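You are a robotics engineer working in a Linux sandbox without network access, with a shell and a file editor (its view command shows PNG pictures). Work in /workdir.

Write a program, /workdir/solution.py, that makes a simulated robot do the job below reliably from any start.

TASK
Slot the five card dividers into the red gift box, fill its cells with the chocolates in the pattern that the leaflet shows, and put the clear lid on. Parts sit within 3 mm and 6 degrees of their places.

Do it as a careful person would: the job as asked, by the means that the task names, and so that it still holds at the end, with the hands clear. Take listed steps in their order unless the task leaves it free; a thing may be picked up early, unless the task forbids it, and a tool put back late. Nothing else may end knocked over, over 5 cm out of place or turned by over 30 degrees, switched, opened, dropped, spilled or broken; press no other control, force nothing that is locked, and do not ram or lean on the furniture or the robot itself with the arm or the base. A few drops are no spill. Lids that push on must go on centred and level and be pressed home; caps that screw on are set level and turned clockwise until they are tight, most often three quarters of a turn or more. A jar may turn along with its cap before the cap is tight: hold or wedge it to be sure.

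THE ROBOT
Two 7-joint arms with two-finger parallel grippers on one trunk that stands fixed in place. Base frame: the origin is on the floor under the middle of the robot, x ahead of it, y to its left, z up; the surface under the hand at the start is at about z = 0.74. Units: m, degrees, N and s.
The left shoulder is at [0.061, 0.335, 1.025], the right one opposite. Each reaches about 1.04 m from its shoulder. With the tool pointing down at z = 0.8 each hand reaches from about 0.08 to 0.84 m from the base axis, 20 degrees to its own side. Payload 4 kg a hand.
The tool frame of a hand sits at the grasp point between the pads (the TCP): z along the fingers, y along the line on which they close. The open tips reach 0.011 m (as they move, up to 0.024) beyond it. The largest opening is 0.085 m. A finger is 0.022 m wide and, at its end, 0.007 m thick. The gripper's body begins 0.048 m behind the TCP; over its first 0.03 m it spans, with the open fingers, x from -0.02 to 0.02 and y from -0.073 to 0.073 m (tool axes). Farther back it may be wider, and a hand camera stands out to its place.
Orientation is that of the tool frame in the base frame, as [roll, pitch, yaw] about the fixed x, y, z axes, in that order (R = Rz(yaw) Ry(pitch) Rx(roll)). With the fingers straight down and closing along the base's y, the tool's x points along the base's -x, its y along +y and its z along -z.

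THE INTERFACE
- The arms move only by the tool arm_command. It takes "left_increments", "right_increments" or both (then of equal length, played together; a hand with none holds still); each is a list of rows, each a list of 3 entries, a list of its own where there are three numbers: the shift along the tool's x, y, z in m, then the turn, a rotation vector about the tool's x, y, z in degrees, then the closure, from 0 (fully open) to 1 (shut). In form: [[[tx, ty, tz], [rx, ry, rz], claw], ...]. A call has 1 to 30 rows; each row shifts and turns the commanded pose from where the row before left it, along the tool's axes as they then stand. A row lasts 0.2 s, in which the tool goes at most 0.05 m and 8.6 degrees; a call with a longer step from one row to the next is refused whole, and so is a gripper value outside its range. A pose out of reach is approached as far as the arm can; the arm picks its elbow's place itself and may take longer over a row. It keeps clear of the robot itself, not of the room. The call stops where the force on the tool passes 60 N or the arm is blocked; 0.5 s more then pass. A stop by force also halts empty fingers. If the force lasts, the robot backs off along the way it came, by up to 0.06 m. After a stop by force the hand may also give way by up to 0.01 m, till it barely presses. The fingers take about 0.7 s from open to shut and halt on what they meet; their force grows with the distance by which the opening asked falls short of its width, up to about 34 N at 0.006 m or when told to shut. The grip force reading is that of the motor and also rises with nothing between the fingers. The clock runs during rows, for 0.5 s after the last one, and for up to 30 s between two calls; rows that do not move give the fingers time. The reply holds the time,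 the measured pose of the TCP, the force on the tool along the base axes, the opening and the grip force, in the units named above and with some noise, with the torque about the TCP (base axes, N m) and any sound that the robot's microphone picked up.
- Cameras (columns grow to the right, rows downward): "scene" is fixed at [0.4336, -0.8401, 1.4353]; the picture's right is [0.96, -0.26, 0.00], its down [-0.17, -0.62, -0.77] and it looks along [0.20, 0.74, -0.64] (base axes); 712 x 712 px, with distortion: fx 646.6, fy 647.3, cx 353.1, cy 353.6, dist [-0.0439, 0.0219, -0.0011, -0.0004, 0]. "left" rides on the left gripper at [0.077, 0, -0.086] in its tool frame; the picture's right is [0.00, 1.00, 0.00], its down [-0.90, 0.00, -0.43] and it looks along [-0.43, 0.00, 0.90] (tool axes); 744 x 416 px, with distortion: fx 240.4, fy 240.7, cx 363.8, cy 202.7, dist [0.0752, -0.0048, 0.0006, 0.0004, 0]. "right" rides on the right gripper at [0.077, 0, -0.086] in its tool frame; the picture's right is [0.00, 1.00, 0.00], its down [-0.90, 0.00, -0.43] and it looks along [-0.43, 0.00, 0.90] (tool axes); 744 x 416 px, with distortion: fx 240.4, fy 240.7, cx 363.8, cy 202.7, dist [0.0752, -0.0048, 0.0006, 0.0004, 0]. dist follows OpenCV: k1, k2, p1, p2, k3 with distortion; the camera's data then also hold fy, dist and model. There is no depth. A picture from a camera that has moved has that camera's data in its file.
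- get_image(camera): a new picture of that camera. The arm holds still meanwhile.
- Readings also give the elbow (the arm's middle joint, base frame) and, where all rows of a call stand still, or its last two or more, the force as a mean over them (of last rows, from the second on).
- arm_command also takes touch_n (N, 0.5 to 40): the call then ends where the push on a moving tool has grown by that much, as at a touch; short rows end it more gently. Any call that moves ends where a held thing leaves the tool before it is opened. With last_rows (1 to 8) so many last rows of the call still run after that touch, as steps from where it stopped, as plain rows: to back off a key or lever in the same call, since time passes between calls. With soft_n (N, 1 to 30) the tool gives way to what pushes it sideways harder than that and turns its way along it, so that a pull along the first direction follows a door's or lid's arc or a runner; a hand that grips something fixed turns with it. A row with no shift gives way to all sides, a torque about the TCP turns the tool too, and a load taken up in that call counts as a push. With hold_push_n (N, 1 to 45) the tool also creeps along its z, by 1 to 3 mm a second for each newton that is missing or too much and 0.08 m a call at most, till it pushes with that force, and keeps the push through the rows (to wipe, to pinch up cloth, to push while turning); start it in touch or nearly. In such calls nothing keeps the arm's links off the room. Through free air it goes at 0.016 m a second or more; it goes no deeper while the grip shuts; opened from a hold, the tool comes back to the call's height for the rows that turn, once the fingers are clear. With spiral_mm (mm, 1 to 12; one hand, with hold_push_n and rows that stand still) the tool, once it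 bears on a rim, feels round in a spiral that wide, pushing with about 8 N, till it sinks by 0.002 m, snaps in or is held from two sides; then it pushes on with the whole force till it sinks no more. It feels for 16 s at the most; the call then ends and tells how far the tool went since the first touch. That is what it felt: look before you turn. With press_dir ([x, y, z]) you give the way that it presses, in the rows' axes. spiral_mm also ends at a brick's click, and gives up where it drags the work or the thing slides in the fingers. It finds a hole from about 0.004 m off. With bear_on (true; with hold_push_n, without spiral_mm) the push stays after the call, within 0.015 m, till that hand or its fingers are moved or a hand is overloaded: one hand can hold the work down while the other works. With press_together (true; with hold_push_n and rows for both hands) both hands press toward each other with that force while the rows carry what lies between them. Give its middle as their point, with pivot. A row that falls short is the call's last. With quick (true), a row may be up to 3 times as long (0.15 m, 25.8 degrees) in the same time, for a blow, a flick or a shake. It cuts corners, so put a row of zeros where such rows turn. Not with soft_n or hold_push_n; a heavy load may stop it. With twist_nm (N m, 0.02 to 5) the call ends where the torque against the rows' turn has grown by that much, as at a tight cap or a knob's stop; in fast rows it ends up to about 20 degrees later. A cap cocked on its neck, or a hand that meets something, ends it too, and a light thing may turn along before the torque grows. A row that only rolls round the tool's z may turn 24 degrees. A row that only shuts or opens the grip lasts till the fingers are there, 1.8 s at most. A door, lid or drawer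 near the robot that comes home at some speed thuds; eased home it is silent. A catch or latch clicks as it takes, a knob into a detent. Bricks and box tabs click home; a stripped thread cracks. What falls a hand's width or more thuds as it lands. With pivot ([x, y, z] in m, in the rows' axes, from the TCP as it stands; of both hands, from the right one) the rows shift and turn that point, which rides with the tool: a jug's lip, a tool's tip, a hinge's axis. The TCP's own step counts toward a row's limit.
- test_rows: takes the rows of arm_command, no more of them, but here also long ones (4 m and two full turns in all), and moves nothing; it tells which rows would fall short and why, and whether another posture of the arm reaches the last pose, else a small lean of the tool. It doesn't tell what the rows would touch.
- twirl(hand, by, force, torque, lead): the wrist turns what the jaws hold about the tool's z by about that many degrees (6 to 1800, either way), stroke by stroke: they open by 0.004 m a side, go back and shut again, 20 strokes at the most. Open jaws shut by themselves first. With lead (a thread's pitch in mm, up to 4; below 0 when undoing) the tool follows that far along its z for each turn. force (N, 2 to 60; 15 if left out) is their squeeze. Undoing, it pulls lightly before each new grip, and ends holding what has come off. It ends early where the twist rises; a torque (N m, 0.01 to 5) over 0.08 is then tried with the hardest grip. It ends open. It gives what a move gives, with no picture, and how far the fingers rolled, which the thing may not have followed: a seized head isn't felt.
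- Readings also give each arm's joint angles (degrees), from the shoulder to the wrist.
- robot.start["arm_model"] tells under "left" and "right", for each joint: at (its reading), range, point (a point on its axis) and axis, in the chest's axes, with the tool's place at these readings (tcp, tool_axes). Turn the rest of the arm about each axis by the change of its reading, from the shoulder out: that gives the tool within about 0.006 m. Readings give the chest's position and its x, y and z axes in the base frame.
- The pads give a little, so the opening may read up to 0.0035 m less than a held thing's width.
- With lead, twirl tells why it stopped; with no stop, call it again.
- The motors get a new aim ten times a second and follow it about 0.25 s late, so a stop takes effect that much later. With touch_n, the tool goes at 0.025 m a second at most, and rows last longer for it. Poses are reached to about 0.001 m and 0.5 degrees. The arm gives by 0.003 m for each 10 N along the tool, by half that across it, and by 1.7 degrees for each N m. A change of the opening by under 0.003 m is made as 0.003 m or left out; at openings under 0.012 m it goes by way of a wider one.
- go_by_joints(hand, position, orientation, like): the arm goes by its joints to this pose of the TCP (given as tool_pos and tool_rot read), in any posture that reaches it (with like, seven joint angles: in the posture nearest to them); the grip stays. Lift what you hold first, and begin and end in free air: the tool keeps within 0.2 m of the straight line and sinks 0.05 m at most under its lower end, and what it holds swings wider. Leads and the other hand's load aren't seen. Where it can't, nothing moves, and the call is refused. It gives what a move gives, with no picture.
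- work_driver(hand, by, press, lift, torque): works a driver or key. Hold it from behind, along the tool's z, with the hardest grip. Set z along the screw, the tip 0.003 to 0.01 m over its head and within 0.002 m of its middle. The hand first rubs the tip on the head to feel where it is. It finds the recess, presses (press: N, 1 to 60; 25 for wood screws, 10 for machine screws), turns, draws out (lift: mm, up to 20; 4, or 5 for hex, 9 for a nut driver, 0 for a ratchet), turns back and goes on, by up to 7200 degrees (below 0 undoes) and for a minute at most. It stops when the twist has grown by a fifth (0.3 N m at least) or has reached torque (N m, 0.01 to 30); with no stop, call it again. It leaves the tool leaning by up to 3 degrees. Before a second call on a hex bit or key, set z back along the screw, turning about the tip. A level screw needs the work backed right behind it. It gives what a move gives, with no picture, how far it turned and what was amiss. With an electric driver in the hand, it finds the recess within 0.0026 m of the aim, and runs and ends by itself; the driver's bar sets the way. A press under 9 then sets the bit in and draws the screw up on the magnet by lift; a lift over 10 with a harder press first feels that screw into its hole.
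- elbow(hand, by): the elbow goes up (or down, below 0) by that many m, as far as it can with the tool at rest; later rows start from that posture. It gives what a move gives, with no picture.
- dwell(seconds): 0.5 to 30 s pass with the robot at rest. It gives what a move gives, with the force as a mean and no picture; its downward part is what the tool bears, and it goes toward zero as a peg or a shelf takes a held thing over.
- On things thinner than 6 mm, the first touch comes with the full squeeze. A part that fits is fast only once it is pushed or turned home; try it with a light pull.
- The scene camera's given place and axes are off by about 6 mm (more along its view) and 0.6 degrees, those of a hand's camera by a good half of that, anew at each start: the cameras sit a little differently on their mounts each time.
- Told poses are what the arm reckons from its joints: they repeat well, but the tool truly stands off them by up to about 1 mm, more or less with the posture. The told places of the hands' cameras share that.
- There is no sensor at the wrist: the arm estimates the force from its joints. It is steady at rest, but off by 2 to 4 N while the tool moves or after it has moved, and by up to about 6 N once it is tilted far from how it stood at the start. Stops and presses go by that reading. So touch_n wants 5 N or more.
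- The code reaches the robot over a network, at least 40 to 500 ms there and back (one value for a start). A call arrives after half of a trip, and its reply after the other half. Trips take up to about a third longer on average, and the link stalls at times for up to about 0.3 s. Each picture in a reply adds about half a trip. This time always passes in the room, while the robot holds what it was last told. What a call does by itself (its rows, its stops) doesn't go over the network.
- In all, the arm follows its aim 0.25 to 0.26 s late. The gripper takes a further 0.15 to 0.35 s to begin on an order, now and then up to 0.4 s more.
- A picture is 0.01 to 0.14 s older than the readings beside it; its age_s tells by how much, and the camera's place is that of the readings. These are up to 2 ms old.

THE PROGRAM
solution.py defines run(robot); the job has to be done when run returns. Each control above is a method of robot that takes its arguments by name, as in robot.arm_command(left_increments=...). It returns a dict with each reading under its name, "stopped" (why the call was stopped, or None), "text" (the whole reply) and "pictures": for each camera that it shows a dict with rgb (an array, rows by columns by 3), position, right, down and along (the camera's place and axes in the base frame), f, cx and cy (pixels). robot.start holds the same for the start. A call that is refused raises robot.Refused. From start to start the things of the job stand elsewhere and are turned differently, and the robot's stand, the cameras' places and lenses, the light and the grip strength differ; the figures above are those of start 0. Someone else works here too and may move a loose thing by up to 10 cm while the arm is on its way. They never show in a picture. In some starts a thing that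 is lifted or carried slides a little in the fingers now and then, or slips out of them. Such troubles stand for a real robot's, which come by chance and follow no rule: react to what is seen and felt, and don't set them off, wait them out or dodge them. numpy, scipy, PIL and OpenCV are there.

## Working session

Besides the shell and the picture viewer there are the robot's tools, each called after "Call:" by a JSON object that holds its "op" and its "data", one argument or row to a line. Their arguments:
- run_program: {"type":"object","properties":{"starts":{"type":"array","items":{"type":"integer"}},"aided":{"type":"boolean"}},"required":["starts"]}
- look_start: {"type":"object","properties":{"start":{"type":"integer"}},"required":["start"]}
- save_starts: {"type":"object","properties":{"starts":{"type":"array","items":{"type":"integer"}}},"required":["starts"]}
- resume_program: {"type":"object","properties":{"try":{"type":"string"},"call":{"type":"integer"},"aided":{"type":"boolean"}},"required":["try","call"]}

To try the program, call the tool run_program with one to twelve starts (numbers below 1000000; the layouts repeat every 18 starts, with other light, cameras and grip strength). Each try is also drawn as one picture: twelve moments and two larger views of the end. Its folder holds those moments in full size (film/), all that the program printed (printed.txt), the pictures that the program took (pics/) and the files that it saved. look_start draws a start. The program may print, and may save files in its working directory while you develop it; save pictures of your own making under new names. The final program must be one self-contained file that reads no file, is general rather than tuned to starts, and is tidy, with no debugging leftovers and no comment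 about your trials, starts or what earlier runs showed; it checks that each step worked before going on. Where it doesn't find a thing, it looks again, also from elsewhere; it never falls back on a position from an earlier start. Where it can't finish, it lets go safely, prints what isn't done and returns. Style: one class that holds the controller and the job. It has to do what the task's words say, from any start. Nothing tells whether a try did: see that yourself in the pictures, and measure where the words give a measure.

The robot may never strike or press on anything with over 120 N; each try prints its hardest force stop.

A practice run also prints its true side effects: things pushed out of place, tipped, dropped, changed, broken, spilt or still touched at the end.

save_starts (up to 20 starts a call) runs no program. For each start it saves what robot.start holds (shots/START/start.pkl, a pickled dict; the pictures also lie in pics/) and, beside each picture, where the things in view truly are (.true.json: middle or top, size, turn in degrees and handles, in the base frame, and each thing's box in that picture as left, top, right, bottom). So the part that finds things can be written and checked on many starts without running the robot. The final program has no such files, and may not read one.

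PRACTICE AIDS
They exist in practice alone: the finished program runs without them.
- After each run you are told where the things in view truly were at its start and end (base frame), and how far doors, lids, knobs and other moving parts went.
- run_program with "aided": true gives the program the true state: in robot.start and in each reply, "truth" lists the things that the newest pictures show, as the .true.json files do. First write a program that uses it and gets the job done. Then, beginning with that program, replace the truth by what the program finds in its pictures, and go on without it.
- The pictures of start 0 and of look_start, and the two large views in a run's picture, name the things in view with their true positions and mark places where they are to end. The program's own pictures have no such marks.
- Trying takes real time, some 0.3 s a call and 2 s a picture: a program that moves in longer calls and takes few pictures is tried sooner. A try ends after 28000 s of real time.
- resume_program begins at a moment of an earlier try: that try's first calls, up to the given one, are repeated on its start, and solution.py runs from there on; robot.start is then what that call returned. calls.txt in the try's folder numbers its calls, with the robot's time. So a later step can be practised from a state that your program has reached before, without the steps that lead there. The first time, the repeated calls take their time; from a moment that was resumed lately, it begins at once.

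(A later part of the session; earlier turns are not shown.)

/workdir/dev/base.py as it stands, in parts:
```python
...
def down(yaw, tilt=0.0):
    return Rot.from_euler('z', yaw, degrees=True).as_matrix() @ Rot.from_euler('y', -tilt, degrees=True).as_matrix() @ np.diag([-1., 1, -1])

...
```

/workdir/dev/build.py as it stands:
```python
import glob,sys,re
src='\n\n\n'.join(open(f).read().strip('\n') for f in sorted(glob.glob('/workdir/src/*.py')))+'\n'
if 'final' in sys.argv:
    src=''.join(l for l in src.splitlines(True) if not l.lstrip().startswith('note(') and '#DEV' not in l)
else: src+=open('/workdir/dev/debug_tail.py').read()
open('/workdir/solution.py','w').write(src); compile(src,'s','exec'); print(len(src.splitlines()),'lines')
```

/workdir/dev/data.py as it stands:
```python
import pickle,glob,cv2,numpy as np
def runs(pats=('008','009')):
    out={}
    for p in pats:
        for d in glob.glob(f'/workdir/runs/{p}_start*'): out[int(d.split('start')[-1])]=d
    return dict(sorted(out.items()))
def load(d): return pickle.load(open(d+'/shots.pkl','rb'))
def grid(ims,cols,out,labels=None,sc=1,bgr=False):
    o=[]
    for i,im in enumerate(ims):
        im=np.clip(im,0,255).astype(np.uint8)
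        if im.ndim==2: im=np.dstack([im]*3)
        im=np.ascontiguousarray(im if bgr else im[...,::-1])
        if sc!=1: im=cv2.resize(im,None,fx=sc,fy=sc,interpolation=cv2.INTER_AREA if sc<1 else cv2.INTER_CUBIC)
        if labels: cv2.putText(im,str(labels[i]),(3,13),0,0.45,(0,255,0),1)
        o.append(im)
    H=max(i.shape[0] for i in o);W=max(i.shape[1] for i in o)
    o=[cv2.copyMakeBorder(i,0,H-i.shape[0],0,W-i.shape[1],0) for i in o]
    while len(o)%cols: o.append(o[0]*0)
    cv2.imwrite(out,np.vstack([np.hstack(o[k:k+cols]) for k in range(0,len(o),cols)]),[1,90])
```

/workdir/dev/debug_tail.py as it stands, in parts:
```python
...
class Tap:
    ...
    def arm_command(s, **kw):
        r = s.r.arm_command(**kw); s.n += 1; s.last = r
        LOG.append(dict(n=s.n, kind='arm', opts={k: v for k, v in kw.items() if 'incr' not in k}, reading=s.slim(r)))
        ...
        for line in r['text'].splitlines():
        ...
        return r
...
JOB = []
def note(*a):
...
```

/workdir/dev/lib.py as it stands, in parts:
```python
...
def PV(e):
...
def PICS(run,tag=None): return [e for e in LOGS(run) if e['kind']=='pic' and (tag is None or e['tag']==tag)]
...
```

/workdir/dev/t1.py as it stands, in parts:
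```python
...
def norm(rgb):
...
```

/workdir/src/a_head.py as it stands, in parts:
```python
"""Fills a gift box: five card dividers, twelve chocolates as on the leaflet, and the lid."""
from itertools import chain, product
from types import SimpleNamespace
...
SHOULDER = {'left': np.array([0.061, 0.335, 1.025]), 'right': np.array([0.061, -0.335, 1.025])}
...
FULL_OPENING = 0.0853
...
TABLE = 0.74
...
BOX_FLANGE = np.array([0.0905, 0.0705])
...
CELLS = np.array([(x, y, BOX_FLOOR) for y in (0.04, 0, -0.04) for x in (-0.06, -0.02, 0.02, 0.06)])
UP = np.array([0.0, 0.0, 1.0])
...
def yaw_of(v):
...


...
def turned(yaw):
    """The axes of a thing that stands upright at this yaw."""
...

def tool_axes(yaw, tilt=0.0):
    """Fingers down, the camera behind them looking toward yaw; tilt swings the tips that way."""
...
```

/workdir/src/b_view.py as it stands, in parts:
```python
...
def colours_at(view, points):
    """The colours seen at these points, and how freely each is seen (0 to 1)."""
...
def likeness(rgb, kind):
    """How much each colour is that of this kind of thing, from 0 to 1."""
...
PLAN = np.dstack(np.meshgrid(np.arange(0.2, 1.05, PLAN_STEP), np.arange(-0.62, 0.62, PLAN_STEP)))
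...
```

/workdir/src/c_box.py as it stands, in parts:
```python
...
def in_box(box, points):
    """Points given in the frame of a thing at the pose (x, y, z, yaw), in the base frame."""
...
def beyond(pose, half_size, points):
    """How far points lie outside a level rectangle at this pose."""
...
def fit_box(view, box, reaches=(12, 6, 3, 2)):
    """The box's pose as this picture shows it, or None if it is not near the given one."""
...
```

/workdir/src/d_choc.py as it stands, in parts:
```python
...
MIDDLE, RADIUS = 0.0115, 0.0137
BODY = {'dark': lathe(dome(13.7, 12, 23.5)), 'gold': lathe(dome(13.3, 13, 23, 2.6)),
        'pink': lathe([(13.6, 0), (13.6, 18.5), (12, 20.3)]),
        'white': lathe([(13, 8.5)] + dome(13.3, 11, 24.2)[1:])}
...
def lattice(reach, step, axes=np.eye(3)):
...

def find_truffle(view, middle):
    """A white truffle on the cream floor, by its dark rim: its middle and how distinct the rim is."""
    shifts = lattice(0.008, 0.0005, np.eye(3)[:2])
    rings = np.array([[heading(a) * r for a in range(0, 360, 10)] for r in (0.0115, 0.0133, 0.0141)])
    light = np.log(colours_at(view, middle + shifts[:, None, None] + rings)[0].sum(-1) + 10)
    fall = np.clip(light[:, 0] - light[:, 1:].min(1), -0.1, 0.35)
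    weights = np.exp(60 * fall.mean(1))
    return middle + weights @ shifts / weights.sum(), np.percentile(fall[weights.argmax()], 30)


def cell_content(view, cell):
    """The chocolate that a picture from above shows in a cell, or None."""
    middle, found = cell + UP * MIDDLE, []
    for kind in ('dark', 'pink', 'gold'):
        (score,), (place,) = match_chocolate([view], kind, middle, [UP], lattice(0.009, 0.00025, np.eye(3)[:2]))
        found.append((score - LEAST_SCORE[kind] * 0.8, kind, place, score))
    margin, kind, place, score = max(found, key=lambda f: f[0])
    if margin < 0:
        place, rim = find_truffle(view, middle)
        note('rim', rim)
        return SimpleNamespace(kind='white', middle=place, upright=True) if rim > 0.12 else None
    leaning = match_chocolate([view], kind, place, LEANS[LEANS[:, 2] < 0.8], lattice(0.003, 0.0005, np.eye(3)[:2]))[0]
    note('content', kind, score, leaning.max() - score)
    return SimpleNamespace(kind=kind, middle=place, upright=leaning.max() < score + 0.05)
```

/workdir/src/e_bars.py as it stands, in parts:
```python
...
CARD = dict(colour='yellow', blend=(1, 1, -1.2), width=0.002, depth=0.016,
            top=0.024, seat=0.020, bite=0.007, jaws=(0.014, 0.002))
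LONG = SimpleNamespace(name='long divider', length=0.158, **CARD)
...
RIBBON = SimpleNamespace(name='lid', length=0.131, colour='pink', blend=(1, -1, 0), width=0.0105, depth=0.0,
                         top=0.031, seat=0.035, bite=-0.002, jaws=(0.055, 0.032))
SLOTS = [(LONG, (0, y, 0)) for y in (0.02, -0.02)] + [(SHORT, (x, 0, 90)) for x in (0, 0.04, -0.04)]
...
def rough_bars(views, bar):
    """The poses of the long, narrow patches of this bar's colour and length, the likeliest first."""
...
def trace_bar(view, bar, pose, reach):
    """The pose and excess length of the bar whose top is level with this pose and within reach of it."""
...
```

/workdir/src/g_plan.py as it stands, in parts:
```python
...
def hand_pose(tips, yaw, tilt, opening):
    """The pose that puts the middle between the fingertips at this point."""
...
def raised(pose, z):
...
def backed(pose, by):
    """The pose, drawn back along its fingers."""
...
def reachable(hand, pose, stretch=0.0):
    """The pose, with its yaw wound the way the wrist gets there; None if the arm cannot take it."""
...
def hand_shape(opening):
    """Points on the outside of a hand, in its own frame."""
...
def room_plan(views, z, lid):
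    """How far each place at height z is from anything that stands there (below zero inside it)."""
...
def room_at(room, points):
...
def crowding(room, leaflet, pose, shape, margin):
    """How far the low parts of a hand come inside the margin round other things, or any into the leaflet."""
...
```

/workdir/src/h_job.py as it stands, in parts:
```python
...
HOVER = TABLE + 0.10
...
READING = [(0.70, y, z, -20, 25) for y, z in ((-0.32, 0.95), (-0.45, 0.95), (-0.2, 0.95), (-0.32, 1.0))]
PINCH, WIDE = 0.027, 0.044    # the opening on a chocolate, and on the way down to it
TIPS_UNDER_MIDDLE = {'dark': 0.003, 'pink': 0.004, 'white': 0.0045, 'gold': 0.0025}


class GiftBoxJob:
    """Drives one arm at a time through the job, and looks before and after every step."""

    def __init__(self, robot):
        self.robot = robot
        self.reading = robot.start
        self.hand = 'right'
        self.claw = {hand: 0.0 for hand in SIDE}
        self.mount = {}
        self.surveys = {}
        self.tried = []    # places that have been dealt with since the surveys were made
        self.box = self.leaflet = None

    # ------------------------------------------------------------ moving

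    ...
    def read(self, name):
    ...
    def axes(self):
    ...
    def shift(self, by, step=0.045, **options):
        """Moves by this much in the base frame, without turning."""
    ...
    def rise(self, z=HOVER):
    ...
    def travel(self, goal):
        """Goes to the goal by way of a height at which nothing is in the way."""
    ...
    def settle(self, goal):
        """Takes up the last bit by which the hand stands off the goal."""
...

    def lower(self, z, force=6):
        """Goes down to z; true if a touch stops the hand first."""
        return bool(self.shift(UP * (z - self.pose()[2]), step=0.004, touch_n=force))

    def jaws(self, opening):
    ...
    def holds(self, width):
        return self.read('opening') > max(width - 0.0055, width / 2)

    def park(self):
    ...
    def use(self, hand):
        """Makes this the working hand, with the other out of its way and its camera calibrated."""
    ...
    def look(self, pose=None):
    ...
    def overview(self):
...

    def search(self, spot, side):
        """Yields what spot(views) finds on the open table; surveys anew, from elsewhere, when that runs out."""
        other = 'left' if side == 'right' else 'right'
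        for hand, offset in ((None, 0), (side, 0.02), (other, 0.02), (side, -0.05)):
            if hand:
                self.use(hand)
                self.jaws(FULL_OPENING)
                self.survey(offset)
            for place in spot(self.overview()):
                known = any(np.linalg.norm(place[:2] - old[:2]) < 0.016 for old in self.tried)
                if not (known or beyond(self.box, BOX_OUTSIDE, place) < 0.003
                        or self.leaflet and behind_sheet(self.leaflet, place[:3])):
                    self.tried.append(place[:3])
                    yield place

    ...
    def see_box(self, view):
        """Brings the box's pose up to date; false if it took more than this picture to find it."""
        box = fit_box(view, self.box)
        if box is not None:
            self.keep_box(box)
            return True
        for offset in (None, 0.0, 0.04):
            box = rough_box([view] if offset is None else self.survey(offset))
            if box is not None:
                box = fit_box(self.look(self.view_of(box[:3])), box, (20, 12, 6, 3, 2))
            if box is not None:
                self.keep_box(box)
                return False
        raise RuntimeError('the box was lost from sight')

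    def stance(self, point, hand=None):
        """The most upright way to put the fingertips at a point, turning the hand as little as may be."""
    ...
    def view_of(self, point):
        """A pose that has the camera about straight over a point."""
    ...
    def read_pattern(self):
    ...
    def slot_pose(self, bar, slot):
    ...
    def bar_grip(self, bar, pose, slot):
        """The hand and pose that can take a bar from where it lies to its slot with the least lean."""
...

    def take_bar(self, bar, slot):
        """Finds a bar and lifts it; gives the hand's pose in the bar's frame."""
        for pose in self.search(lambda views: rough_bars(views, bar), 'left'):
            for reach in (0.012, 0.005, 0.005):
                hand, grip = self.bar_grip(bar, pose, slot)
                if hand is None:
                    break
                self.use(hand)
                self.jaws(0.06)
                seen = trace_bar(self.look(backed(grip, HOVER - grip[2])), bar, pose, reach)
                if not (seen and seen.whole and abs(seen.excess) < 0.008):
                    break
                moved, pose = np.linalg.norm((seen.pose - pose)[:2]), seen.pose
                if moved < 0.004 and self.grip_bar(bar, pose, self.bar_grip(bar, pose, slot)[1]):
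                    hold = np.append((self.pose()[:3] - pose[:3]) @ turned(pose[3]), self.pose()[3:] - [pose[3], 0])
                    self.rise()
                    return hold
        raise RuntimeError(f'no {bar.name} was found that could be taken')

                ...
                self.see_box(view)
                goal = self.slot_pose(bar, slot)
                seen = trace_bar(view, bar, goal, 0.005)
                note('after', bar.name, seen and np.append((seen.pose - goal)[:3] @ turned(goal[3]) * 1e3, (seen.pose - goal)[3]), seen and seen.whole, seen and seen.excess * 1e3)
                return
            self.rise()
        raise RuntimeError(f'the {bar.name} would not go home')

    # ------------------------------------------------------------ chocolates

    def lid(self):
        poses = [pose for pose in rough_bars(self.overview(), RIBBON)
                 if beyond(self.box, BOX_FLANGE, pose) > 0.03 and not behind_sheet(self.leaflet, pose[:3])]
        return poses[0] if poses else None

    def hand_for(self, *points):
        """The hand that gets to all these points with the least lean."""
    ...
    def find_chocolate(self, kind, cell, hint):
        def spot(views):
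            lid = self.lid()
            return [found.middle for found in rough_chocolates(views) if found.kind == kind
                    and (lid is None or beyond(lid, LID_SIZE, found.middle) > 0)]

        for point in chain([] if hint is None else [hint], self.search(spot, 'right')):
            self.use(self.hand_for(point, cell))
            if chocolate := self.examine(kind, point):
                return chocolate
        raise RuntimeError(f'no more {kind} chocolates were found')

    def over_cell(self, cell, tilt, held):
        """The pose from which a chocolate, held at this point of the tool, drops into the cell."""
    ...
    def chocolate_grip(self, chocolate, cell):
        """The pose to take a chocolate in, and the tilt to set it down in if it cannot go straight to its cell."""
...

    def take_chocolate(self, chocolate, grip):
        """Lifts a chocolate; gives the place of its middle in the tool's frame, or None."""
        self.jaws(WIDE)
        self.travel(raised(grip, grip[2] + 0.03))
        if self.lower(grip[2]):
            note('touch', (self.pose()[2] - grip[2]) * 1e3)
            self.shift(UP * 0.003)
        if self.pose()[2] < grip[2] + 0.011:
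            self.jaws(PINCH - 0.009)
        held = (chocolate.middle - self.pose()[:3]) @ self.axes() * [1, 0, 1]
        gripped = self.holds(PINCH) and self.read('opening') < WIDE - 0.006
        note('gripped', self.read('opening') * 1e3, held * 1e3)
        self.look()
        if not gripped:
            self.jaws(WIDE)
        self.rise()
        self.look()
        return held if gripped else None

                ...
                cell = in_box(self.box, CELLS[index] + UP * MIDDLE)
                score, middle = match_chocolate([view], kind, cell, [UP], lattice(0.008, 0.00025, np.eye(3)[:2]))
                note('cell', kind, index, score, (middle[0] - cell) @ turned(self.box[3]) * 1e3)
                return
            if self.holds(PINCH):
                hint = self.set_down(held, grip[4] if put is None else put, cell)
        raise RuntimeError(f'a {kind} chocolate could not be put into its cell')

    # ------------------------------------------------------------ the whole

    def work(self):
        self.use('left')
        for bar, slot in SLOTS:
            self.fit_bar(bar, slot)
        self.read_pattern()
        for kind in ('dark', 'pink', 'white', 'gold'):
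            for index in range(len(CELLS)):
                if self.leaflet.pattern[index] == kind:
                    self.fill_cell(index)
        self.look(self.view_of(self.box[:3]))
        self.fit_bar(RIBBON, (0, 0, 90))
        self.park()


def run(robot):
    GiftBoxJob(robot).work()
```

```bash
cd /workdir && cat runs/012_start3/notes.txt | cut -c1-170 | head -120; ls runs/012_start3; cat dev/t19.py dev/t18.py
```

```text
24 held long divider [-0.014, -0.058, 0.0, 0.206] True 2.1
28 seat long divider -0.075
32 after long divider [0.043, 0.509, 0.0, -0.034] True 1.4
47 held long divider [0.632, -0.212, 0.0, 0.29] True 4.1
49 seat long divider -0.273
53 after long divider [-0.118, -0.431, 0.0, -0.08] True 1.8
65 held short divider [0.535, 0.138, 0.0, 0.184] True 1.1
69 seat short divider 0.052
73 after short divider [-0.287, 0.221, 0.0, 0.193] True 0.565
87 held short divider [-0.253, 0.976, 0.0, 0.375] True -1.7
89 seat short divider 0.04
93 after short divider [-0.431, 0.067, 0.0, 0.467] True 0.478
110 held short divider [-0.328, 0.101, 0.0, 0.282] True 1.7
111 seat short divider -0.391
115 after short divider [0.045, 0.665, 0.0, 0.128] True 0.492
134 examine dark [0.529, -0.318, 0.757] [531.3, -324.5, 753.0] [0.0, 0.0, 1.0] 0.682
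134 grip 0.035 [0.5, -0.3, 0.8, -30.0, 0.0] None
139 gripped 26.6 [0.6, -0.0, 21.0]
147 release dark 0 [0.202, -0.536, 0.517, 0.297, -0.2] 0.0
152 cell dark 0 [0.673] [-0.262, 0.997, 0.0]
156 examine dark [0.547, -0.101, 0.757] [549.9, -111.3, 752.5] [0.0, 0.0, 1.0] 0.615
156 grip 0.289 [0.55, -0.111, 0.773, 0.0, 0.0] None
161 gripped 26.6 [0.7, 0.0, 20.7]
169 release dark 5 [0.22, 0.206, -0.283, -0.324, 0.1] 0.0
174 cell dark 5 [0.625] [0.008, -0.75, 0.0]
180 examine dark [0.609, 0.205, 0.757] [614.1, 209.5, 752.5] [0.0, 0.0, 1.0] 0.796
180 grip 0.135 [0.6, 0.2, 0.8, 240.0, 0.0] None
185 gripped 26.6 [0.4, -0.0, 20.6]
193 release dark 6 [-0.365, 0.465, -0.283, 0.136, 0.1] 0.0
198 cell dark 6 [0.641] [0.997, 0.26, 0.0]
205 examine dark [0.775, -0.16, 0.757] [786.9, -160.0, 751.5] [0.0, 0.0, 1.0] 0.701
205 grip 1.6 [0.8, -0.2, 0.8, -190.0, -15.0] None
210 gripped 26.6 [0.4, -0.0, 17.2]
220 release dark 11 [0.534, -0.058, -0.72, -0.404, -0.2] -15.0
225 cell dark 11 [0.549] [1.0, 2.5, 0.0]
229 examine pink [0.506, 0.063, 0.757] [506.3, 60.9, 755.2] [0.0, 0.0, 1.0] 1.0
229 grip 0.012 [0.5, 0.1, 0.8, -140.0, 0.0] None
234 gripped 26.6 [-0.1, -0.0, 20.0]
242 release pink 1 [0.296, -0.193, -0.183, 0.137, 0.3] 0.0
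247 cell pink 1 [1.3] [0.497, 0.255, 0.0]
251 examine pink [0.534, -0.235, 0.757] [534.3, -234.6, 755.0] [0.0, 0.0, 1.0] 1.2
251 grip 0.015 [0.5, -0.2, 0.8, -140.0, 0.0] None
256 gripped 26.3 [0.4, -0.0, 19.5]
266 release pink 4 [0.021, -0.629, -0.583, -0.278, -0.1] 0.0
271 cell pink 4 [1.3] [-1.003, 0.237, 0.0]
275 examine pink [0.752, -0.262, 0.757] [745.6, -259.4, 765.5] [0.0, 0.0, 1.0] 1.2
275 grip 1.0 [0.7, -0.3, 0.8, -140.0, -10.0] None
280 gripped 26.3 [-0.1, -0.0, 20.6]
288 release pink 7 [0.726, 0.069, -0.132, 0.285, -0.0] -10.0
293 cell pink 7 [1.3] [-0.7, -1.5, 0.0]
298 examine pink [0.581, -0.049, 0.757] [578.7, -51.1, 767.0] [0.0, 0.0, 1.0] 1.2
298 grip 0.0 [0.6, -0.1, 0.8, 200.0, 0.0] None
303 gripped 26.6 [0.2, -0.0, 18.8]
311 release pink 10 [-0.193, 0.009, -0.283, 0.088, 0.2] 0.0
316 cell pink 10 [1.3] [-0.007, 0.75, 0.0]
321 examine white [0.716, -0.091, 0.757] [695.2, -67.4, 783.0] [-0.451, 0.357, -0.818] -0.011
327 examine white [0.805, -0.043, 0.757] [806.8, -42.7, 756.0] [0.0, 0.0, 1.0] 0.938
327 grip 2.0 [0.8, -0.0, 0.8, -150.0, -20.0] None
332 gripped 22.9 [0.8, -0.0, 15.8]
342 release white 2 [-0.259, 0.262, -0.711, -0.076, -0.0] -20.0
347 cell white 2 [0.813] [-3.5, 2.2, 0.0]
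357 examine white [0.645, -0.076, 0.757] [643.0, -77.7, 767.0] [0.0, 0.0, 1.0] 0.863
357 grip 0.516 [0.6, -0.1, 0.8, -10.0, -5.0] None
362 gripped 22.6 [-0.5, -0.0, 19.2]
372 release white 9 [0.074, -0.309, -1.152, -0.177, 0.2] -5.0
377 cell white 9 [0.857] [-2.3, 2.7, 0.0]
381 examine gold [0.653, -0.176, 0.757] [651.8, -175.2, 764.5] [0.0, 0.0, 1.0] 0.901
381 grip 0.516 [0.7, -0.2, 0.8, -140.0, -5.0] None
386 gripped 22.6 [0.5, 0.0, 20.6]
396 release gold 3 [-0.491, 0.279, 0.848, -0.269, -0.0] -5.0
401 cell gold 3 [0.797] [-0.514, 0.993, 0.0]
405 examine gold [0.713, -0.358, 0.757] [716.9, -363.0, 753.5] [0.0, 0.0, 1.0] 1.0
405 grip 0.014 [0.7, -0.4, 0.8, -140.0, 0.0] None
410 gripped 23.3 [-0.6, -0.0, 22.3]
419 release gold 8 [-0.218, -0.258, -0.583, -0.183, 0.1] 0.0
424 cell gold 8 [0.867] [-1.011, 0.989, 0.0]
470 FAILED Traceback (most recent call last):
  File "solution.py", line 1212, in run
    JOB[0].work()
    ~~~~~~~~~~~^^
  File "solution.py", line 1173, in work
    self.fit_bar(RIBBON, (0, 0, 90))
    ~~~~~~~~~~~~^^^^^^^^^^^^^^^^^^^^
  File "solution.py", line 982, in fit_bar
    hold = self.take_bar(bar, slot)
  File "solution.py", line 933, in take_bar
    raise RuntimeError(f'no {bar.name} was found that could be taken')
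RuntimeError: no lid was found that could be taken

470 END t=679 cpu=57
calls.txt
film
film.png
log.pkl
notes.txt
pics
printed.txt
solution.py
from lib import *
P='dark pink white gold pink dark dark pink gold white pink dark'.split()
SC={};ER={}
for run in sys.argv[1:]:
    done=set()
    for e in LOGS(run):
        if e['kind']=='note' and e['args'][0]=='release': done.add(e['args'][2])
        if e['kind']=='pic' and e['tag'] in('fill_cell','work','inspect'):
            v=PV(e); b=fit_box(v,v.box); tb=tbox(e)
            for i in range(12):
                c=in_box(b,CELLS[i])
                if unit(v.eye-c)[2]<0.93 or colours_at(v,(c+lattice(0.016,0.016))[:,None])[1].min()<0.9: continue
                has=P[i] if i in done else 'empty'; r=cell_content(v,c)
                SC.setdefault((has,r and r.kind,r and bool(r.upright)),[]).append([x for x in NOTES[-1] if not isinstance(x,str)])
                T=[t for t in v.truth if r and t['size'][0]==0.028 and np.linalg.norm(t['centre']-r.middle)<0.012]
                if T and tb is not None: ER.setdefault(has,[]).append(((r.middle-b[:3])-(T[0]['centre']-tb[:3]))[:2]*1e3)
for k in SC: print(k,len(SC[k]),np.min(SC[k],0).round(2),np.max(SC[k],0).round(2))
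for k in ER: print(k,np.mean(ER[k],0).round(1),np.std(ER[k],0).round(1))
from lib import *
KN={'dark':'dark','raspberry':'pink','white':'white','gold':'gold'}
def near(v,p):
    T=[t for t in v.truth if t['name'].split()[0] in KN]; t=min(T,key=lambda t:np.linalg.norm(t['centre']-p)) if T else None
    return t if t and np.linalg.norm(t['centre']-p)<0.02 else None
for run in sys.argv[1:]:
    L=LOGS(run)
    for e in L:
        if e['kind']=='note' and e['args'][0]=='gripped': held=e['args'][2]/1e3
        if e['kind']=='pic' and e['tag']=='drop_in': d=PV(e)
        if e['kind']=='pic' and e['tag']=='fill_cell': f=PV(e)
        if e['kind']=='note' and e['args'][0]=='release': tilt=e['args'][4]
        if e['kind']=='note' and e['args'][0]=='cell':
            kind,i=e['args'][1:3]; p=d.tcp+d.R@held; t=near(d,p); b=tbox(dict(truth=f.truth)); b[3]=f.box[3]+wrap(b[3]-f.box[3],180)
            c=in_box(b,CELLS[i]+UP*MIDDLE); u=near(f,c); H=np.array([heading(yaw_of(d.R[:,1])-90),d.R[:,1]])
            sc,m=match_chocolate([d],kind,p,[UP],lattice(0.005,0.00025,H))
            print('%-5s %3d'%(kind,tilt),'in hand true',t and ((t['centre']-p)@np.vstack([H,UP]).T*1e3).round(1),t and t['tilt'],'seen',((m[0]-p)@H.T*1e3).round(1),sc.round(2),'| final true',u and ((u['centre']-c)@H.T*1e3).round(1),u and u['tilt'],'seen',(turned(b[3])@e['args'][4]@H.T).round(1))
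```

View /workdir/start0/pics/000_scene.png

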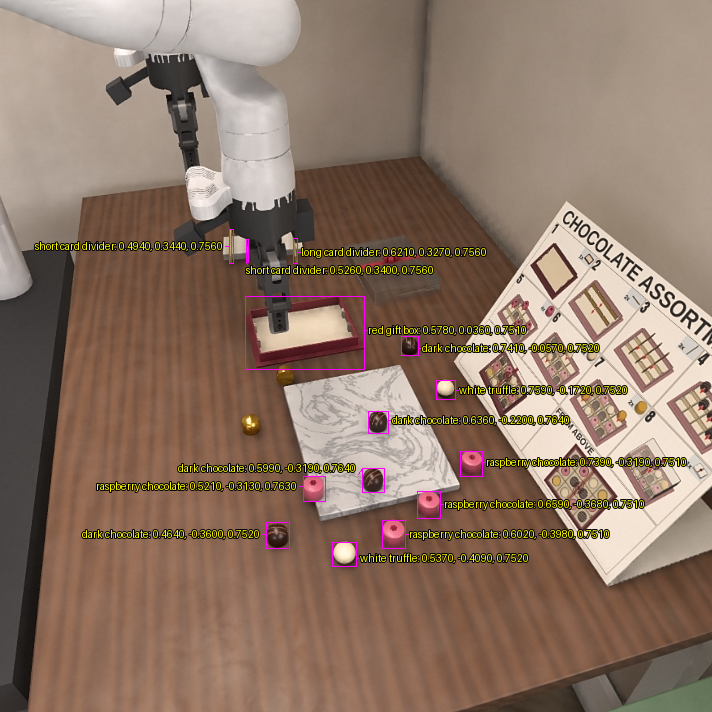

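```bash
cd /workdir/dev && cat > t20.py <<'E'
from lib import *
for run in ('012_start3','012_start7'):
    print([(e['n'],e['tag']) for e in PICS(run) if e['n']>420])
ims=[];lab=[]
for run,ns in (('012_start3',[426,434,440]),('012_start7',[])):
    P=[e for e in PICS(run) if e['n']>420 and e['tag'] in('take_bar','line_up','work')]
    for e in P[:3]:
        v=PV(e); im=v.rgb.copy(); im[cv2.morphologyEx(v.clear,cv2.MORPH_GRADIENT,np.ones((2,2)))>0]=(0,255,255); ims.append(im); lab.append('%s %d %s'%(run,e['n'],e['tag']))
grid(ims,2,'/workdir/v/a.jpg',lab,1.0)
E
python t20.py
```

```text
[(424, 'fill_cell'), (426, 'work'), (431, 'take_bar'), (434, 'take_bar'), (437, 'survey'), (439, 'survey'), (441, 'survey'), (445, 'take_bar'), (448, 'take_bar'), (451, 'survey'), (453, 'survey'), (455, 'survey'), (459, 'survey'), (461, 'survey'), (463, 'survey'), (467, 'take_bar'), (470, 'take_bar')]
[(423, 'line_up'), (425, 'survey'), (427, 'survey'), (429, 'survey'), (431, 'see_box'), (434, 'line_up'), (436, 'survey'), (438, 'survey'), (440, 'survey'), (442, 'survey'), (444, 'survey'), (446, 'survey')]
```

View /workdir/v/a.jpg

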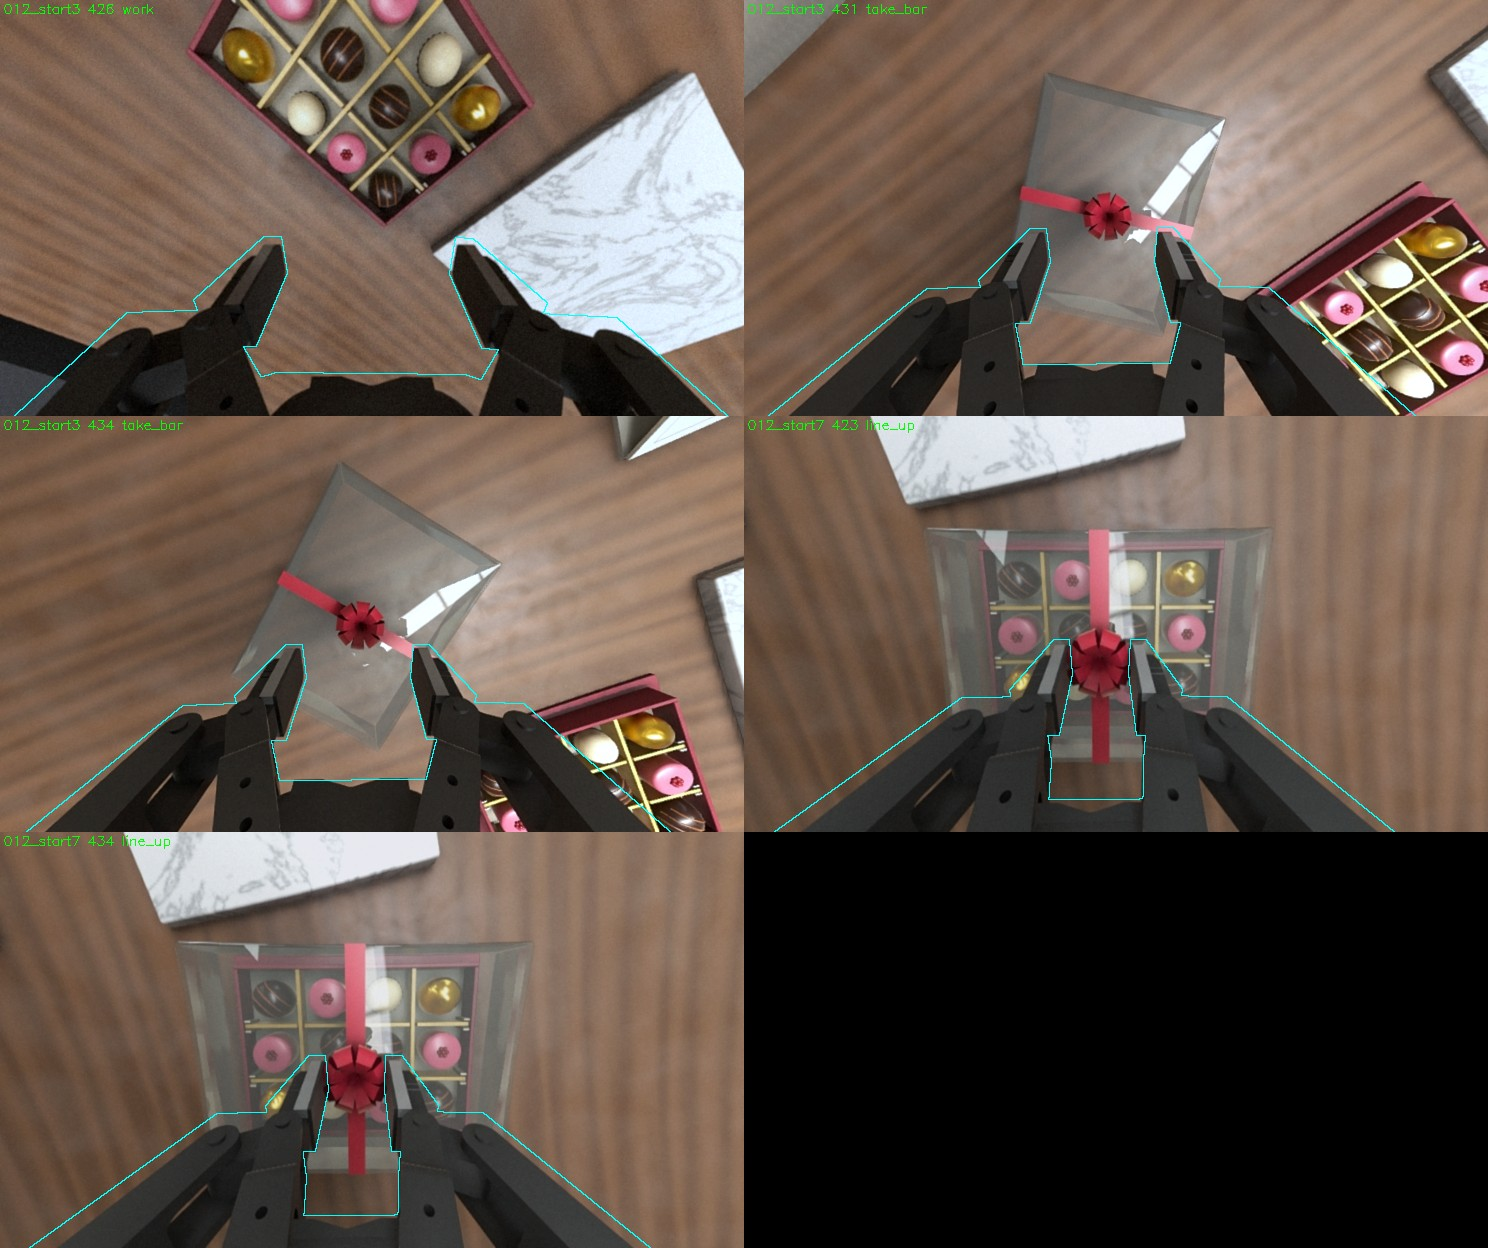

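```bash
cd /workdir && cp -r src src_bak1 && python - <<'E'
import re
p='src/h_job.py'; s=open(p).read()
def sub(a,b,new):
    global s
    i=s.index(a); j=s.index(b,i) if b else len(s)
    s=s[:i]+new+s[j:]
s=s.replace("""PINCH, WIDE = 0.027, 0.044    # the opening on a chocolate, and on the way down to it
TIPS_UNDER_MIDDLE = {'dark': 0.003, 'pink': 0.004, 'white': 0.0045, 'gold': 0.0025}
""","""PINCH, WIDE = 0.025, 0.044    # the opening on a chocolate, and on the way down to it
TIPS_UNDER_MIDDLE = {'dark': 0.003, 'pink': 0.004, 'white': 0.006, 'gold': 0.004}
CROWN = {'dark': 0.023, 'pink': 0.027, 'white': 0.021, 'gold': 0.022}    # the width that stands above the rim
NUDGES = ((0, 0, 0), (0.0012, 0, 0), (-0.0012, 0, 0), (0, 0.0012, 0), (0, -0.0012, 0))
""")
s=s.replace("""        self.box = self.leaflet = None
""","""        self.box = self.leaflet = None
        self.pinches = [0] * len(CELLS)
""")
s=s.replace("""    def lower(self, z, force=6):
        \"\"\"Goes down to z; true if a touch stops the hand first.\"\"\"
        return bool(self.shift(UP * (z - self.pose()[2]), step=0.004, touch_n=force))
""","""    def lower(self, z, force=6, step=0.004):
        \"\"\"Goes down to z; true if a touch stops the hand first.\"\"\"
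        return bool(self.shift(UP * (z - self.pose()[2]), step=step, touch_n=force))
""")
s=s.replace("""        return self.read('opening') > max(width - 0.0055, width / 2)
""","""        squeezing = self.read('opening') > FULL_OPENING * (1 - self.claw[self.hand]) + 0.001
        return squeezing and max(width - 0.006, width / 2) < self.read('opening') < width + 0.008
""")
s=s.replace("""    def search(self, spot, side):
        \"\"\"Yields what spot(views) finds on the open table; surveys anew, from elsewhere, when that runs out.\"\"\"
        other = 'left' if side == 'right' else 'right'
""","""    def search(self, spot, side, hint):
        \"\"\"Yields the hint, then what spot(views) finds; surveys anew, from elsewhere, when that runs out.\"\"\"
        if hint is not None:
            yield hint
        other = 'left' if side == 'right' else 'right'
""")
sub("    def take_bar(","    # ------------------------------------------------------------ chocolates",'''    def take_bar(self, bar, slot, hint):
        """Finds a bar and lifts it; gives where it lay, and the hand's pose in the bar's frame."""
        for pose in self.search(lambda views: rough_bars(views, bar), 'left', hint):
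            for reach in (0.012, 0.005, 0.005):
                hand, grip = self.bar_grip(bar, pose, slot)
                if hand is None:
                    break
                self.use(hand)
                self.jaws(FULL_OPENING)
                seen = trace_bar(self.look(backed(grip, bar.stand_off)), bar, pose, reach)
                note('lying', bar.name, seen and seen.pose * [1e3, 1e3, 1e3, 1], seen and seen.whole, seen and seen.excess * 1e3)
                if not seen or seen.whole and abs(seen.excess) > 0.012:
                    break
                moved, pose = np.linalg.norm((seen.pose - pose)[:2]), seen.pose
                if moved < 0.004 and self.grip_bar(bar, self.bar_grip(bar, pose, slot)[1]):
                    hold = np.append((self.pose()[:3] - pose[:3]) @ turned(pose[3]), self.pose()[3:] - [pose[3], 0])
                    self.rise()
                    return pose, hold
        raise Stuck(f'no {bar.name} was found that could be taken')

    def grip_bar(self, bar, grip):
        self.jaws(bar.jaws[0])
        self.travel(raised(grip, grip[2] + 0.025))
        self.settle(raised(grip, grip[2] + 0.025))
        if self.lower(grip[2]):
            note('touch', (self.pose()[2] - grip[2]) * 1e3)
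            self.shift(UP * 0.002)
        if self.pose()[2] < grip[2] + 0.005:
            self.jaws(0)
            note('bite', bar.name, self.read('opening') * 1e3, grip)
            if self.holds(bar.jaws[1]):
                return True
            self.jaws(bar.jaws[0])
        self.rise()
        return False

    def carry_pose(self, goal, hold):
        """The hand's pose that has the held bar at the goal, either way round; None if out of reach."""
        poses = [reachable(self.hand, np.array([*in_box(end, hold[:3]), end[3] + hold[3], hold[4]]), 0.012)
                 for end in (goal, goal + [0, 0, 0, 180])]
        now = self.pose()[3]
        return min((pose for pose in poses if pose is not None), key=lambda pose: abs(pose[3] - now), default=None)

    def line_up(self, bar, slot, hold, nudge):
        """Brings the held bar just over its slot; gives the hand's height when it is home, or None."""
        for looks in range(7):
            goal = self.slot_pose(bar, slot)
            home = self.carry_pose(np.append(in_box(goal, nudge), goal[3]), hold)
            if home is None:
                return None
            over = raised(home, home[2] + 0.03)
            miss = abs(over - self.pose())
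            self.travel(over)
            self.settle(over)
            if not self.holds(bar.jaws[1]):
                return None
            if looks and miss[:3].max() < 0.0025 and miss[3] < 1.5:
                return home[2]
            view, hand = self.look(), self.pose()
            frame = np.append(hand[:3] - turned(hand[3] - hold[3]) @ hold[:3], hand[3] - hold[3])
            seen = trace_bar(view, bar, frame, 0.006)
            note('held', bar.name, seen and (seen.pose - frame) * [1e3, 1e3, 1e3, 1], seen and seen.whole, seen and seen.excess * 1e3)
            if seen:
                hold[:3], hold[3] = (hand[:3] - seen.pose[:3]) @ turned(seen.pose[3]), hand[3] - seen.pose[3]
            self.see_box(view)
        return None

    def slot_in(self, bar, slot, hold):
        """Lowers the held bar into its slot and presses it home; false if it will not go in."""
        for nudge in NUDGES:
            home = self.line_up(bar, slot, hold, nudge)
            if home is None:
                return False
            self.lower(home - 0.003)
            note('seat', bar.name, (self.pose()[2] - home) * 1e3, self.read('ft_force'))
            if self.pose()[2] < home + 0.0065:
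                self.lower(home - 0.01, bar.press, step=0.001)
                note('pressed', bar.name, (self.pose()[2] - home) * 1e3, self.read('ft_force'))
                self.jaws(bar.jaws[0])
                self.rise()
                return True
            self.rise()
        return False

    def put_back(self, bar, pose, hold):
        rest = self.carry_pose(pose, hold)
        if rest is not None:
            self.travel(raised(rest, rest[2] + 0.03))
            self.settle(raised(rest, rest[2] + 0.03))
            self.lower(rest[2] - 0.003)
            self.jaws(bar.jaws[0])
            self.rise()

    def bar_in_place(self, bar, slot):
        """Looks at a slot from above; gives whether its bar sits well, and where a bar is seen there."""
        self.jaws(FULL_OPENING)
        for _ in range(3):
            view = self.look()
            if self.see_box(view):
                break
            self.travel(raised(self.stance(self.slot_pose(bar, slot)[:3]), HOVER))
        goal = self.slot_pose(bar, slot)
        seen = trace_bar(view, bar, goal, 0.008)
        note('after', bar.name, seen and np.append((seen.pose - goal)[:3] @ turned(goal[3]) * 1e3, (seen.pose - goal)[3]), seen and seen.whole, seen and seen.excess * 1e3)
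        if seen is None:
            return False, None
        miss = abs(seen.pose - goal)
        return miss[:2].max() < 0.0025 and miss[3] < 3 and seen.excess < 0.005, seen.pose

    def fit_bar(self, bar, slot):
        """Takes a bar and puts it into its slot, until it is seen to sit there."""
        hint = None
        for _ in range(5):
            hint, hold = self.take_bar(bar, slot, hint)
            if not self.slot_in(bar, slot, hold) and self.holds(bar.jaws[1]):
                self.put_back(bar, hint, hold)
                continue
            sits, hint = self.bar_in_place(bar, slot)
            if sits:
                return
        raise Stuck(f'the {bar.name} would not go home')

''')
s=s.replace("""        for point in chain([] if hint is None else [hint], self.search(spot, 'right')):
""","""        for point in self.search(spot, 'right', hint):
""")
sub("    def take_chocolate(","    # ------------------------------------------------------------ the whole",'''    def take_chocolate(self, chocolate, grip, opening=WIDE):
        """Lifts a chocolate; gives the place of its middle in the tool's frame, or None."""
        self.jaws(opening)
        self.travel(raised(grip, grip[2] + 0.03))
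        if self.lower(grip[2]):
            note('touch', (self.pose()[2] - grip[2]) * 1e3)
            self.shift(UP * 0.002)
        if self.pose()[2] < grip[2] + 0.011:
            self.jaws(PINCH - 0.01)
        held = (chocolate.middle - self.pose()[:3]) @ self.axes() * [1, 0, 1]
        note('gripped', self.read('opening') * 1e3, held * 1e3)
        if not self.holds(PINCH):
            self.jaws(opening)
        self.rise()
        return held if self.holds(PINCH) else None

    def set_down(self, held, tilt, cell):
        """Puts the held chocolate on a free spot from which it is easy to get to its cell."""
        room = room_plan(self.overview(), TABLE + 0.005, self.lid())
        spots = np.dstack([PLAN, np.full(room.shape, TABLE + MIDDLE)])[::12, ::12].reshape(-1, 3)
        spots = spots[(room_at(room, spots) > 0.045) & (beyond(self.box, BOX_FLANGE, spots) > 0.05)]
        bringer, now, shape = self.hand_for(cell), self.pose(), hand_shape(WIDE)
        spots = spots[abs(np.linalg.norm((spots - SHOULDER[bringer])[:, :2], axis=1) - 0.5) < 0.17]
        for spot in sorted(spots, key=lambda spot: np.linalg.norm(spot - now[:3]) + np.linalg.norm(spot - cell)):
            poses = [reachable(self.hand, np.array([*(spot - tool_axes(yaw, tilt) @ held), yaw, tilt]))
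                     for yaw in range(0, 360, 20)]
            poses = [pose for pose in poses if pose is not None and crowding(room, self.leaflet, pose, shape, 0.02) == 0]
            if not poses:
                continue
            pose = min(poses, key=lambda pose: abs(pose[3] - now[3]))
            view = self.look(backed(pose, 0.09))
            if not self.holds(PINCH):
                return None
            rgb, clear = colours_at(view, spot + lattice(0.024, 0.003, np.eye(3)[:2])[:, None])
            note('stage', pose, np.sum(clear * (likeness(rgb, 'wood') < 0.5)), clear.mean())
            if np.sum(clear * (likeness(rgb, 'wood') < 0.5)) < 25:
                self.travel(raised(pose, pose[2] + 0.025))
                if self.lower(pose[2] - 0.006):
                    note('touch', (self.pose()[2] - pose[2]) * 1e3)
                    self.shift(UP * 0.001)
                self.jaws(WIDE)
                self.rise()
                return spot
        raise Stuck('there is no free spot to set a chocolate down on')

    def drop_in(self, index, held):
        """Lets the held chocolate go just over its cell, unless something is in the way there."""
        for _ in range(4):
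            cell = in_box(self.box, CELLS[index])
            pose = self.over_cell(cell, round(self.pose()[4] / 5) * 5, held)
            if pose is None:
                return
            self.travel(raised(pose, pose[2] + 0.025))
            if not self.holds(PINCH):
                return
            if self.see_box(self.look()) and np.linalg.norm(in_box(self.box, CELLS[index]) - cell) < 0.008:
                pose[:2] += (in_box(self.box, CELLS[index]) - cell)[:2]
                self.settle(raised(pose, pose[2] + 0.025))
                if self.lower(pose[2]):
                    note('touch', (self.pose()[2] - pose[2]) * 1e3)
                    self.shift(UP * 0.0015)
                if self.pose()[2] < pose[2] + 0.004:
                    note('release', index, (self.pose() - pose) * [1e3, 1e3, 1e3, 1, 1], pose[4])
                    self.jaws(PINCH + 0.008)
                self.rise()
                return

    def bring(self, index, hint):
        """Brings a chocolate to an empty cell; gives where it is if it got only part of the way."""
        cell = in_box(self.box, CELLS[index])
        for _ in range(8):
            chocolate = self.find_chocolate(self.leaflet.pattern[index], cell, hint)
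            grip, put = self.chocolate_grip(chocolate, cell)
            held = None if grip is None else self.take_chocolate(chocolate, grip)
            hint = None if grip is None else chocolate.middle
            if held is not None and put is not None:
                hint = self.set_down(held, put, cell)
            elif held is not None:
                self.drop_in(index, held)
                return self.set_down(held, grip[4], cell) if self.holds(PINCH) else None
        return hint

    def crown_pose(self, point, across, opening):
        """The pose with the fingertips on the dividers about a point, closing along the given yaw."""
        self.use(self.hand_for(point))
        tips, now = np.append(point[:2], TABLE + LONG.seat), self.pose()[3]
        poses = [reachable(self.hand, hand_pose(tips, across + turn, tilt, opening))
                 for tilt in range(-30, 26, 5) for turn in (90, -90)]
        return min((pose for pose in poses if pose is not None),
                   key=lambda pose: abs(pose[4]) + abs(pose[3] - now) / 100, default=None)

    def centre(self, chocolate, cell):
        """Pinches the top of a chocolate toward the middle of its cell."""
        off = (chocolate.middle - cell)[:2]
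        opening = min(CROWN[chocolate.kind] + 2 * np.linalg.norm(off) + 0.003, 0.036)
        pose = self.crown_pose(cell, yaw_of(off), opening)
        if pose is None:
            return
        self.jaws(opening)
        self.travel(raised(pose, pose[2] + 0.015))
        self.settle(raised(pose, pose[2] + 0.015))
        self.lower(pose[2] - 0.002)
        note('centre', (self.pose() - pose) * [1e3, 1e3, 1e3, 1, 1], pose[4])
        self.shift(UP * 0.002)
        self.jaws(CROWN[chocolate.kind] - 0.005)
        note('pinched', self.read('opening') * 1e3, (self.pose() - pose) * [1e3, 1e3, 1e3, 1, 1], self.read('ft_force'))
        self.jaws(opening)
        self.rise()

    def take_out(self, chocolate, cell):
        """Lifts a chocolate out of a cell by its top, and gives where it was set down."""
        grip = self.crown_pose(chocolate.middle, self.box[3] + 90 * np.random.randint(2), 0.033)
        held = None if grip is None else self.take_chocolate(chocolate, grip - [0, 0, 0.002, 0, 0], 0.033)
        return None if held is None else self.set_down(held, grip[4], cell)

    def look_into(self, index):
        """The middle of a cell's floor, and the chocolate that is seen in it."""
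        self.jaws(FULL_OPENING)
        for _ in range(4):
            cell = in_box(self.box, CELLS[index])
            view = self.look(self.view_of(cell))
            if self.see_box(view) and np.linalg.norm(in_box(self.box, CELLS[index]) - cell) < 0.015:
                cell = in_box(self.box, CELLS[index])
                return cell, cell_content(view, cell)
        raise Stuck('the cells could not be seen')

    def fill_cell(self, index):
        """Works on a cell till its chocolate stands in the middle of it; true if it did so already."""
        kind, hint = self.leaflet.pattern[index], None
        for steps in range(12):
            cell, content = self.look_into(index)
            note('cell', index, kind, content and (content.kind, content.upright), content and (content.middle - cell)[:2] @ turned(self.box[3])[:2, :2] * 1e3)
            if content is None:
                hint = self.bring(index, hint)
            elif content.kind != kind or not content.upright:
                spot = self.take_out(content, cell)
                hint = spot if content.kind == kind else None
            elif np.linalg.norm((content.middle - cell)[:2]) > 0.0017 + 0.0003 * self.pinches[index] + 0.0005 * (steps == 0):
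                self.pinches[index] += 1
                self.centre(content, cell)
            else:
                return steps == 0
        raise Stuck(f'a {kind} chocolate could not be put into its cell')

    def fill_box(self):
        """Goes through the cells until a whole round finds nothing left to do."""
        order = sorted(range(len(CELLS)), key=lambda index: list(BODY).index(self.leaflet.pattern[index]))
        for _ in range(5):
            if all([self.fill_cell(index) for index in order]):
                return
        raise Stuck('the chocolates would not stay in their places')

''')
sub("    def work(self):",None,'''    def work(self):
        self.use('left')
        for bar, slot in SLOTS:
            self.fit_bar(bar, slot)
        self.read_pattern()
        self.fill_box()
        self.fit_bar(RIBBON, (0, 0, 90))
        self.park()


def run(robot):
    GiftBoxJob(robot).work()
''')
s=s.replace('RuntimeError','Stuck')
s=s.replace("""class GiftBoxJob:""","""Stuck = RuntimeError


class GiftBoxJob:""")
s=s.replace("""                box = fit_box(self.look(self.view_of(box[:3])), box, (20, 12, 6, 3, 2))
""","""                view = self.look(np.array([*box[:2], HOVER, *self.view_of(box[:3])[3:]]))
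                box = fit_box(view, box, (20, 12, 6, 3, 2))
""")
open(p,'w').write(s)
p='src/e_bars.py'; s=open(p).read()
s=s.replace("top=0.024, seat=0.020, bite=0.007, jaws=(0.014, 0.002))","top=0.024, seat=0.020, bite=0.007, jaws=(0.014, 0.002), stand_off=0.06, press=5)")
s=s.replace("top=0.031, seat=0.035, bite=-0.002, jaws=(0.055, 0.032))","top=0.031, seat=0.035, bite=-0.002, jaws=(0.055, 0.032), stand_off=0.08, press=15)")
open(p,'w').write(s)
p='src/d_choc.py'; s=open(p).read()
s=s.replace("\n\n\n\n\ndef find_truffle","\n\n\ndef find_truffle").replace("leaning.max() < score + 0.05","leaning.max() < score + 0.08")
open(p,'w').write(s)
p='src/a_head.py'; s=open(p).read()
s=s.replace("from itertools import chain, product","from itertools import product")
open(p,'w').write(s)
p='dev/debug_tail.py'; s=open(p).read()
s=s.replace("""def run(robot):
    JOB.append(GiftBoxJob(Tap(robot)))
    try:
        JOB[0].work()
""","""def run(robot):
    JOB.append(GiftBoxJob(Tap(robot)))
    try:
        if RESUME: exec(RESUME, globals(), dict(job=JOB[0]))
        else: JOB[0].work()
""")
open(p,'w').write(s)
p='dev/build.py'; s=open(p).read()
s=s.replace("else: src+=open('/workdir/dev/debug_tail.py').read()","""else:
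    src+=open('/workdir/dev/debug_tail.py').read()
    r=''
    if 'resume' in sys.argv:
        import pickle,numpy as np
        run,n,code=sys.argv[sys.argv.index('resume')+1:][:3]; L=[e for e in pickle.load(open('/workdir/runs/'+run+'/log.pkl','rb')) if e['n']<=int(n)]
        P=[e for e in L if e['kind']=='pic']; M={e['cam']:e['mount'].tolist() for e in P if e['mount'] is not None}
        r='job.mount={k:np.array(v) for k,v in %r.items()}\\njob.box=np.array(%r)\\njob.hand=%r\\n'%(M,P[-1]['box'].tolist(),P[-1]['cam'])
        r+='job.reading=job.robot.arm_command(**{job.hand+"_increments":[[[0,0,0],[0,0,0],0.0]]})\\n' if 'hold' not in sys.argv else ''
        r+=code.replace(';;','\\n')
    src+='\\nRESUME=%r\\n'%r""")
open(p,'w').write(s)
E
python dev/build.py; sed -n 340,352p runs/012_start3/calls.txt | cut -c1-150
```

```text
1355 lines
340 485.2 s arm_command
341 486.0 s arm_command
342 488.1 s arm_command
343 489.1 s arm_command
344 490.4 s arm_command
345 492.0 s arm_command
346 493.3 s arm_command
347 493.4 s get_image
348 499.7 s arm_command
349 499.9 s get_image
350 501.6 s arm_command
351 501.7 s get_image
352 503.1 s arm_command
```

```bash
cd /workdir && python - <<'E'
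import pickle
L=pickle.load(open('runs/012_start3/log.pkl','rb'))
print(sorted({round(e['reading'][h+'_opening']*1e3,1) for e in L if e['kind']=='arm' for h in('left','right')}))
E
python dev/build.py resume 012_start3 347 "job.use('left');;job.survey();;job.use('right');;job.survey();;job.read_pattern();;job.fill_box();;job.fit_bar(RIBBON,(0,0,90));;job.park()"
```

```text
[2.2, 14.1, 14.4, 22.6, 22.9, 23.3, 26.3, 26.6, 32.9, 33.3, 43.7, 44.0, 44.4, 59.2, 59.6, 59.9, 60.3, 84.7, 85.1]
1355 lines
```

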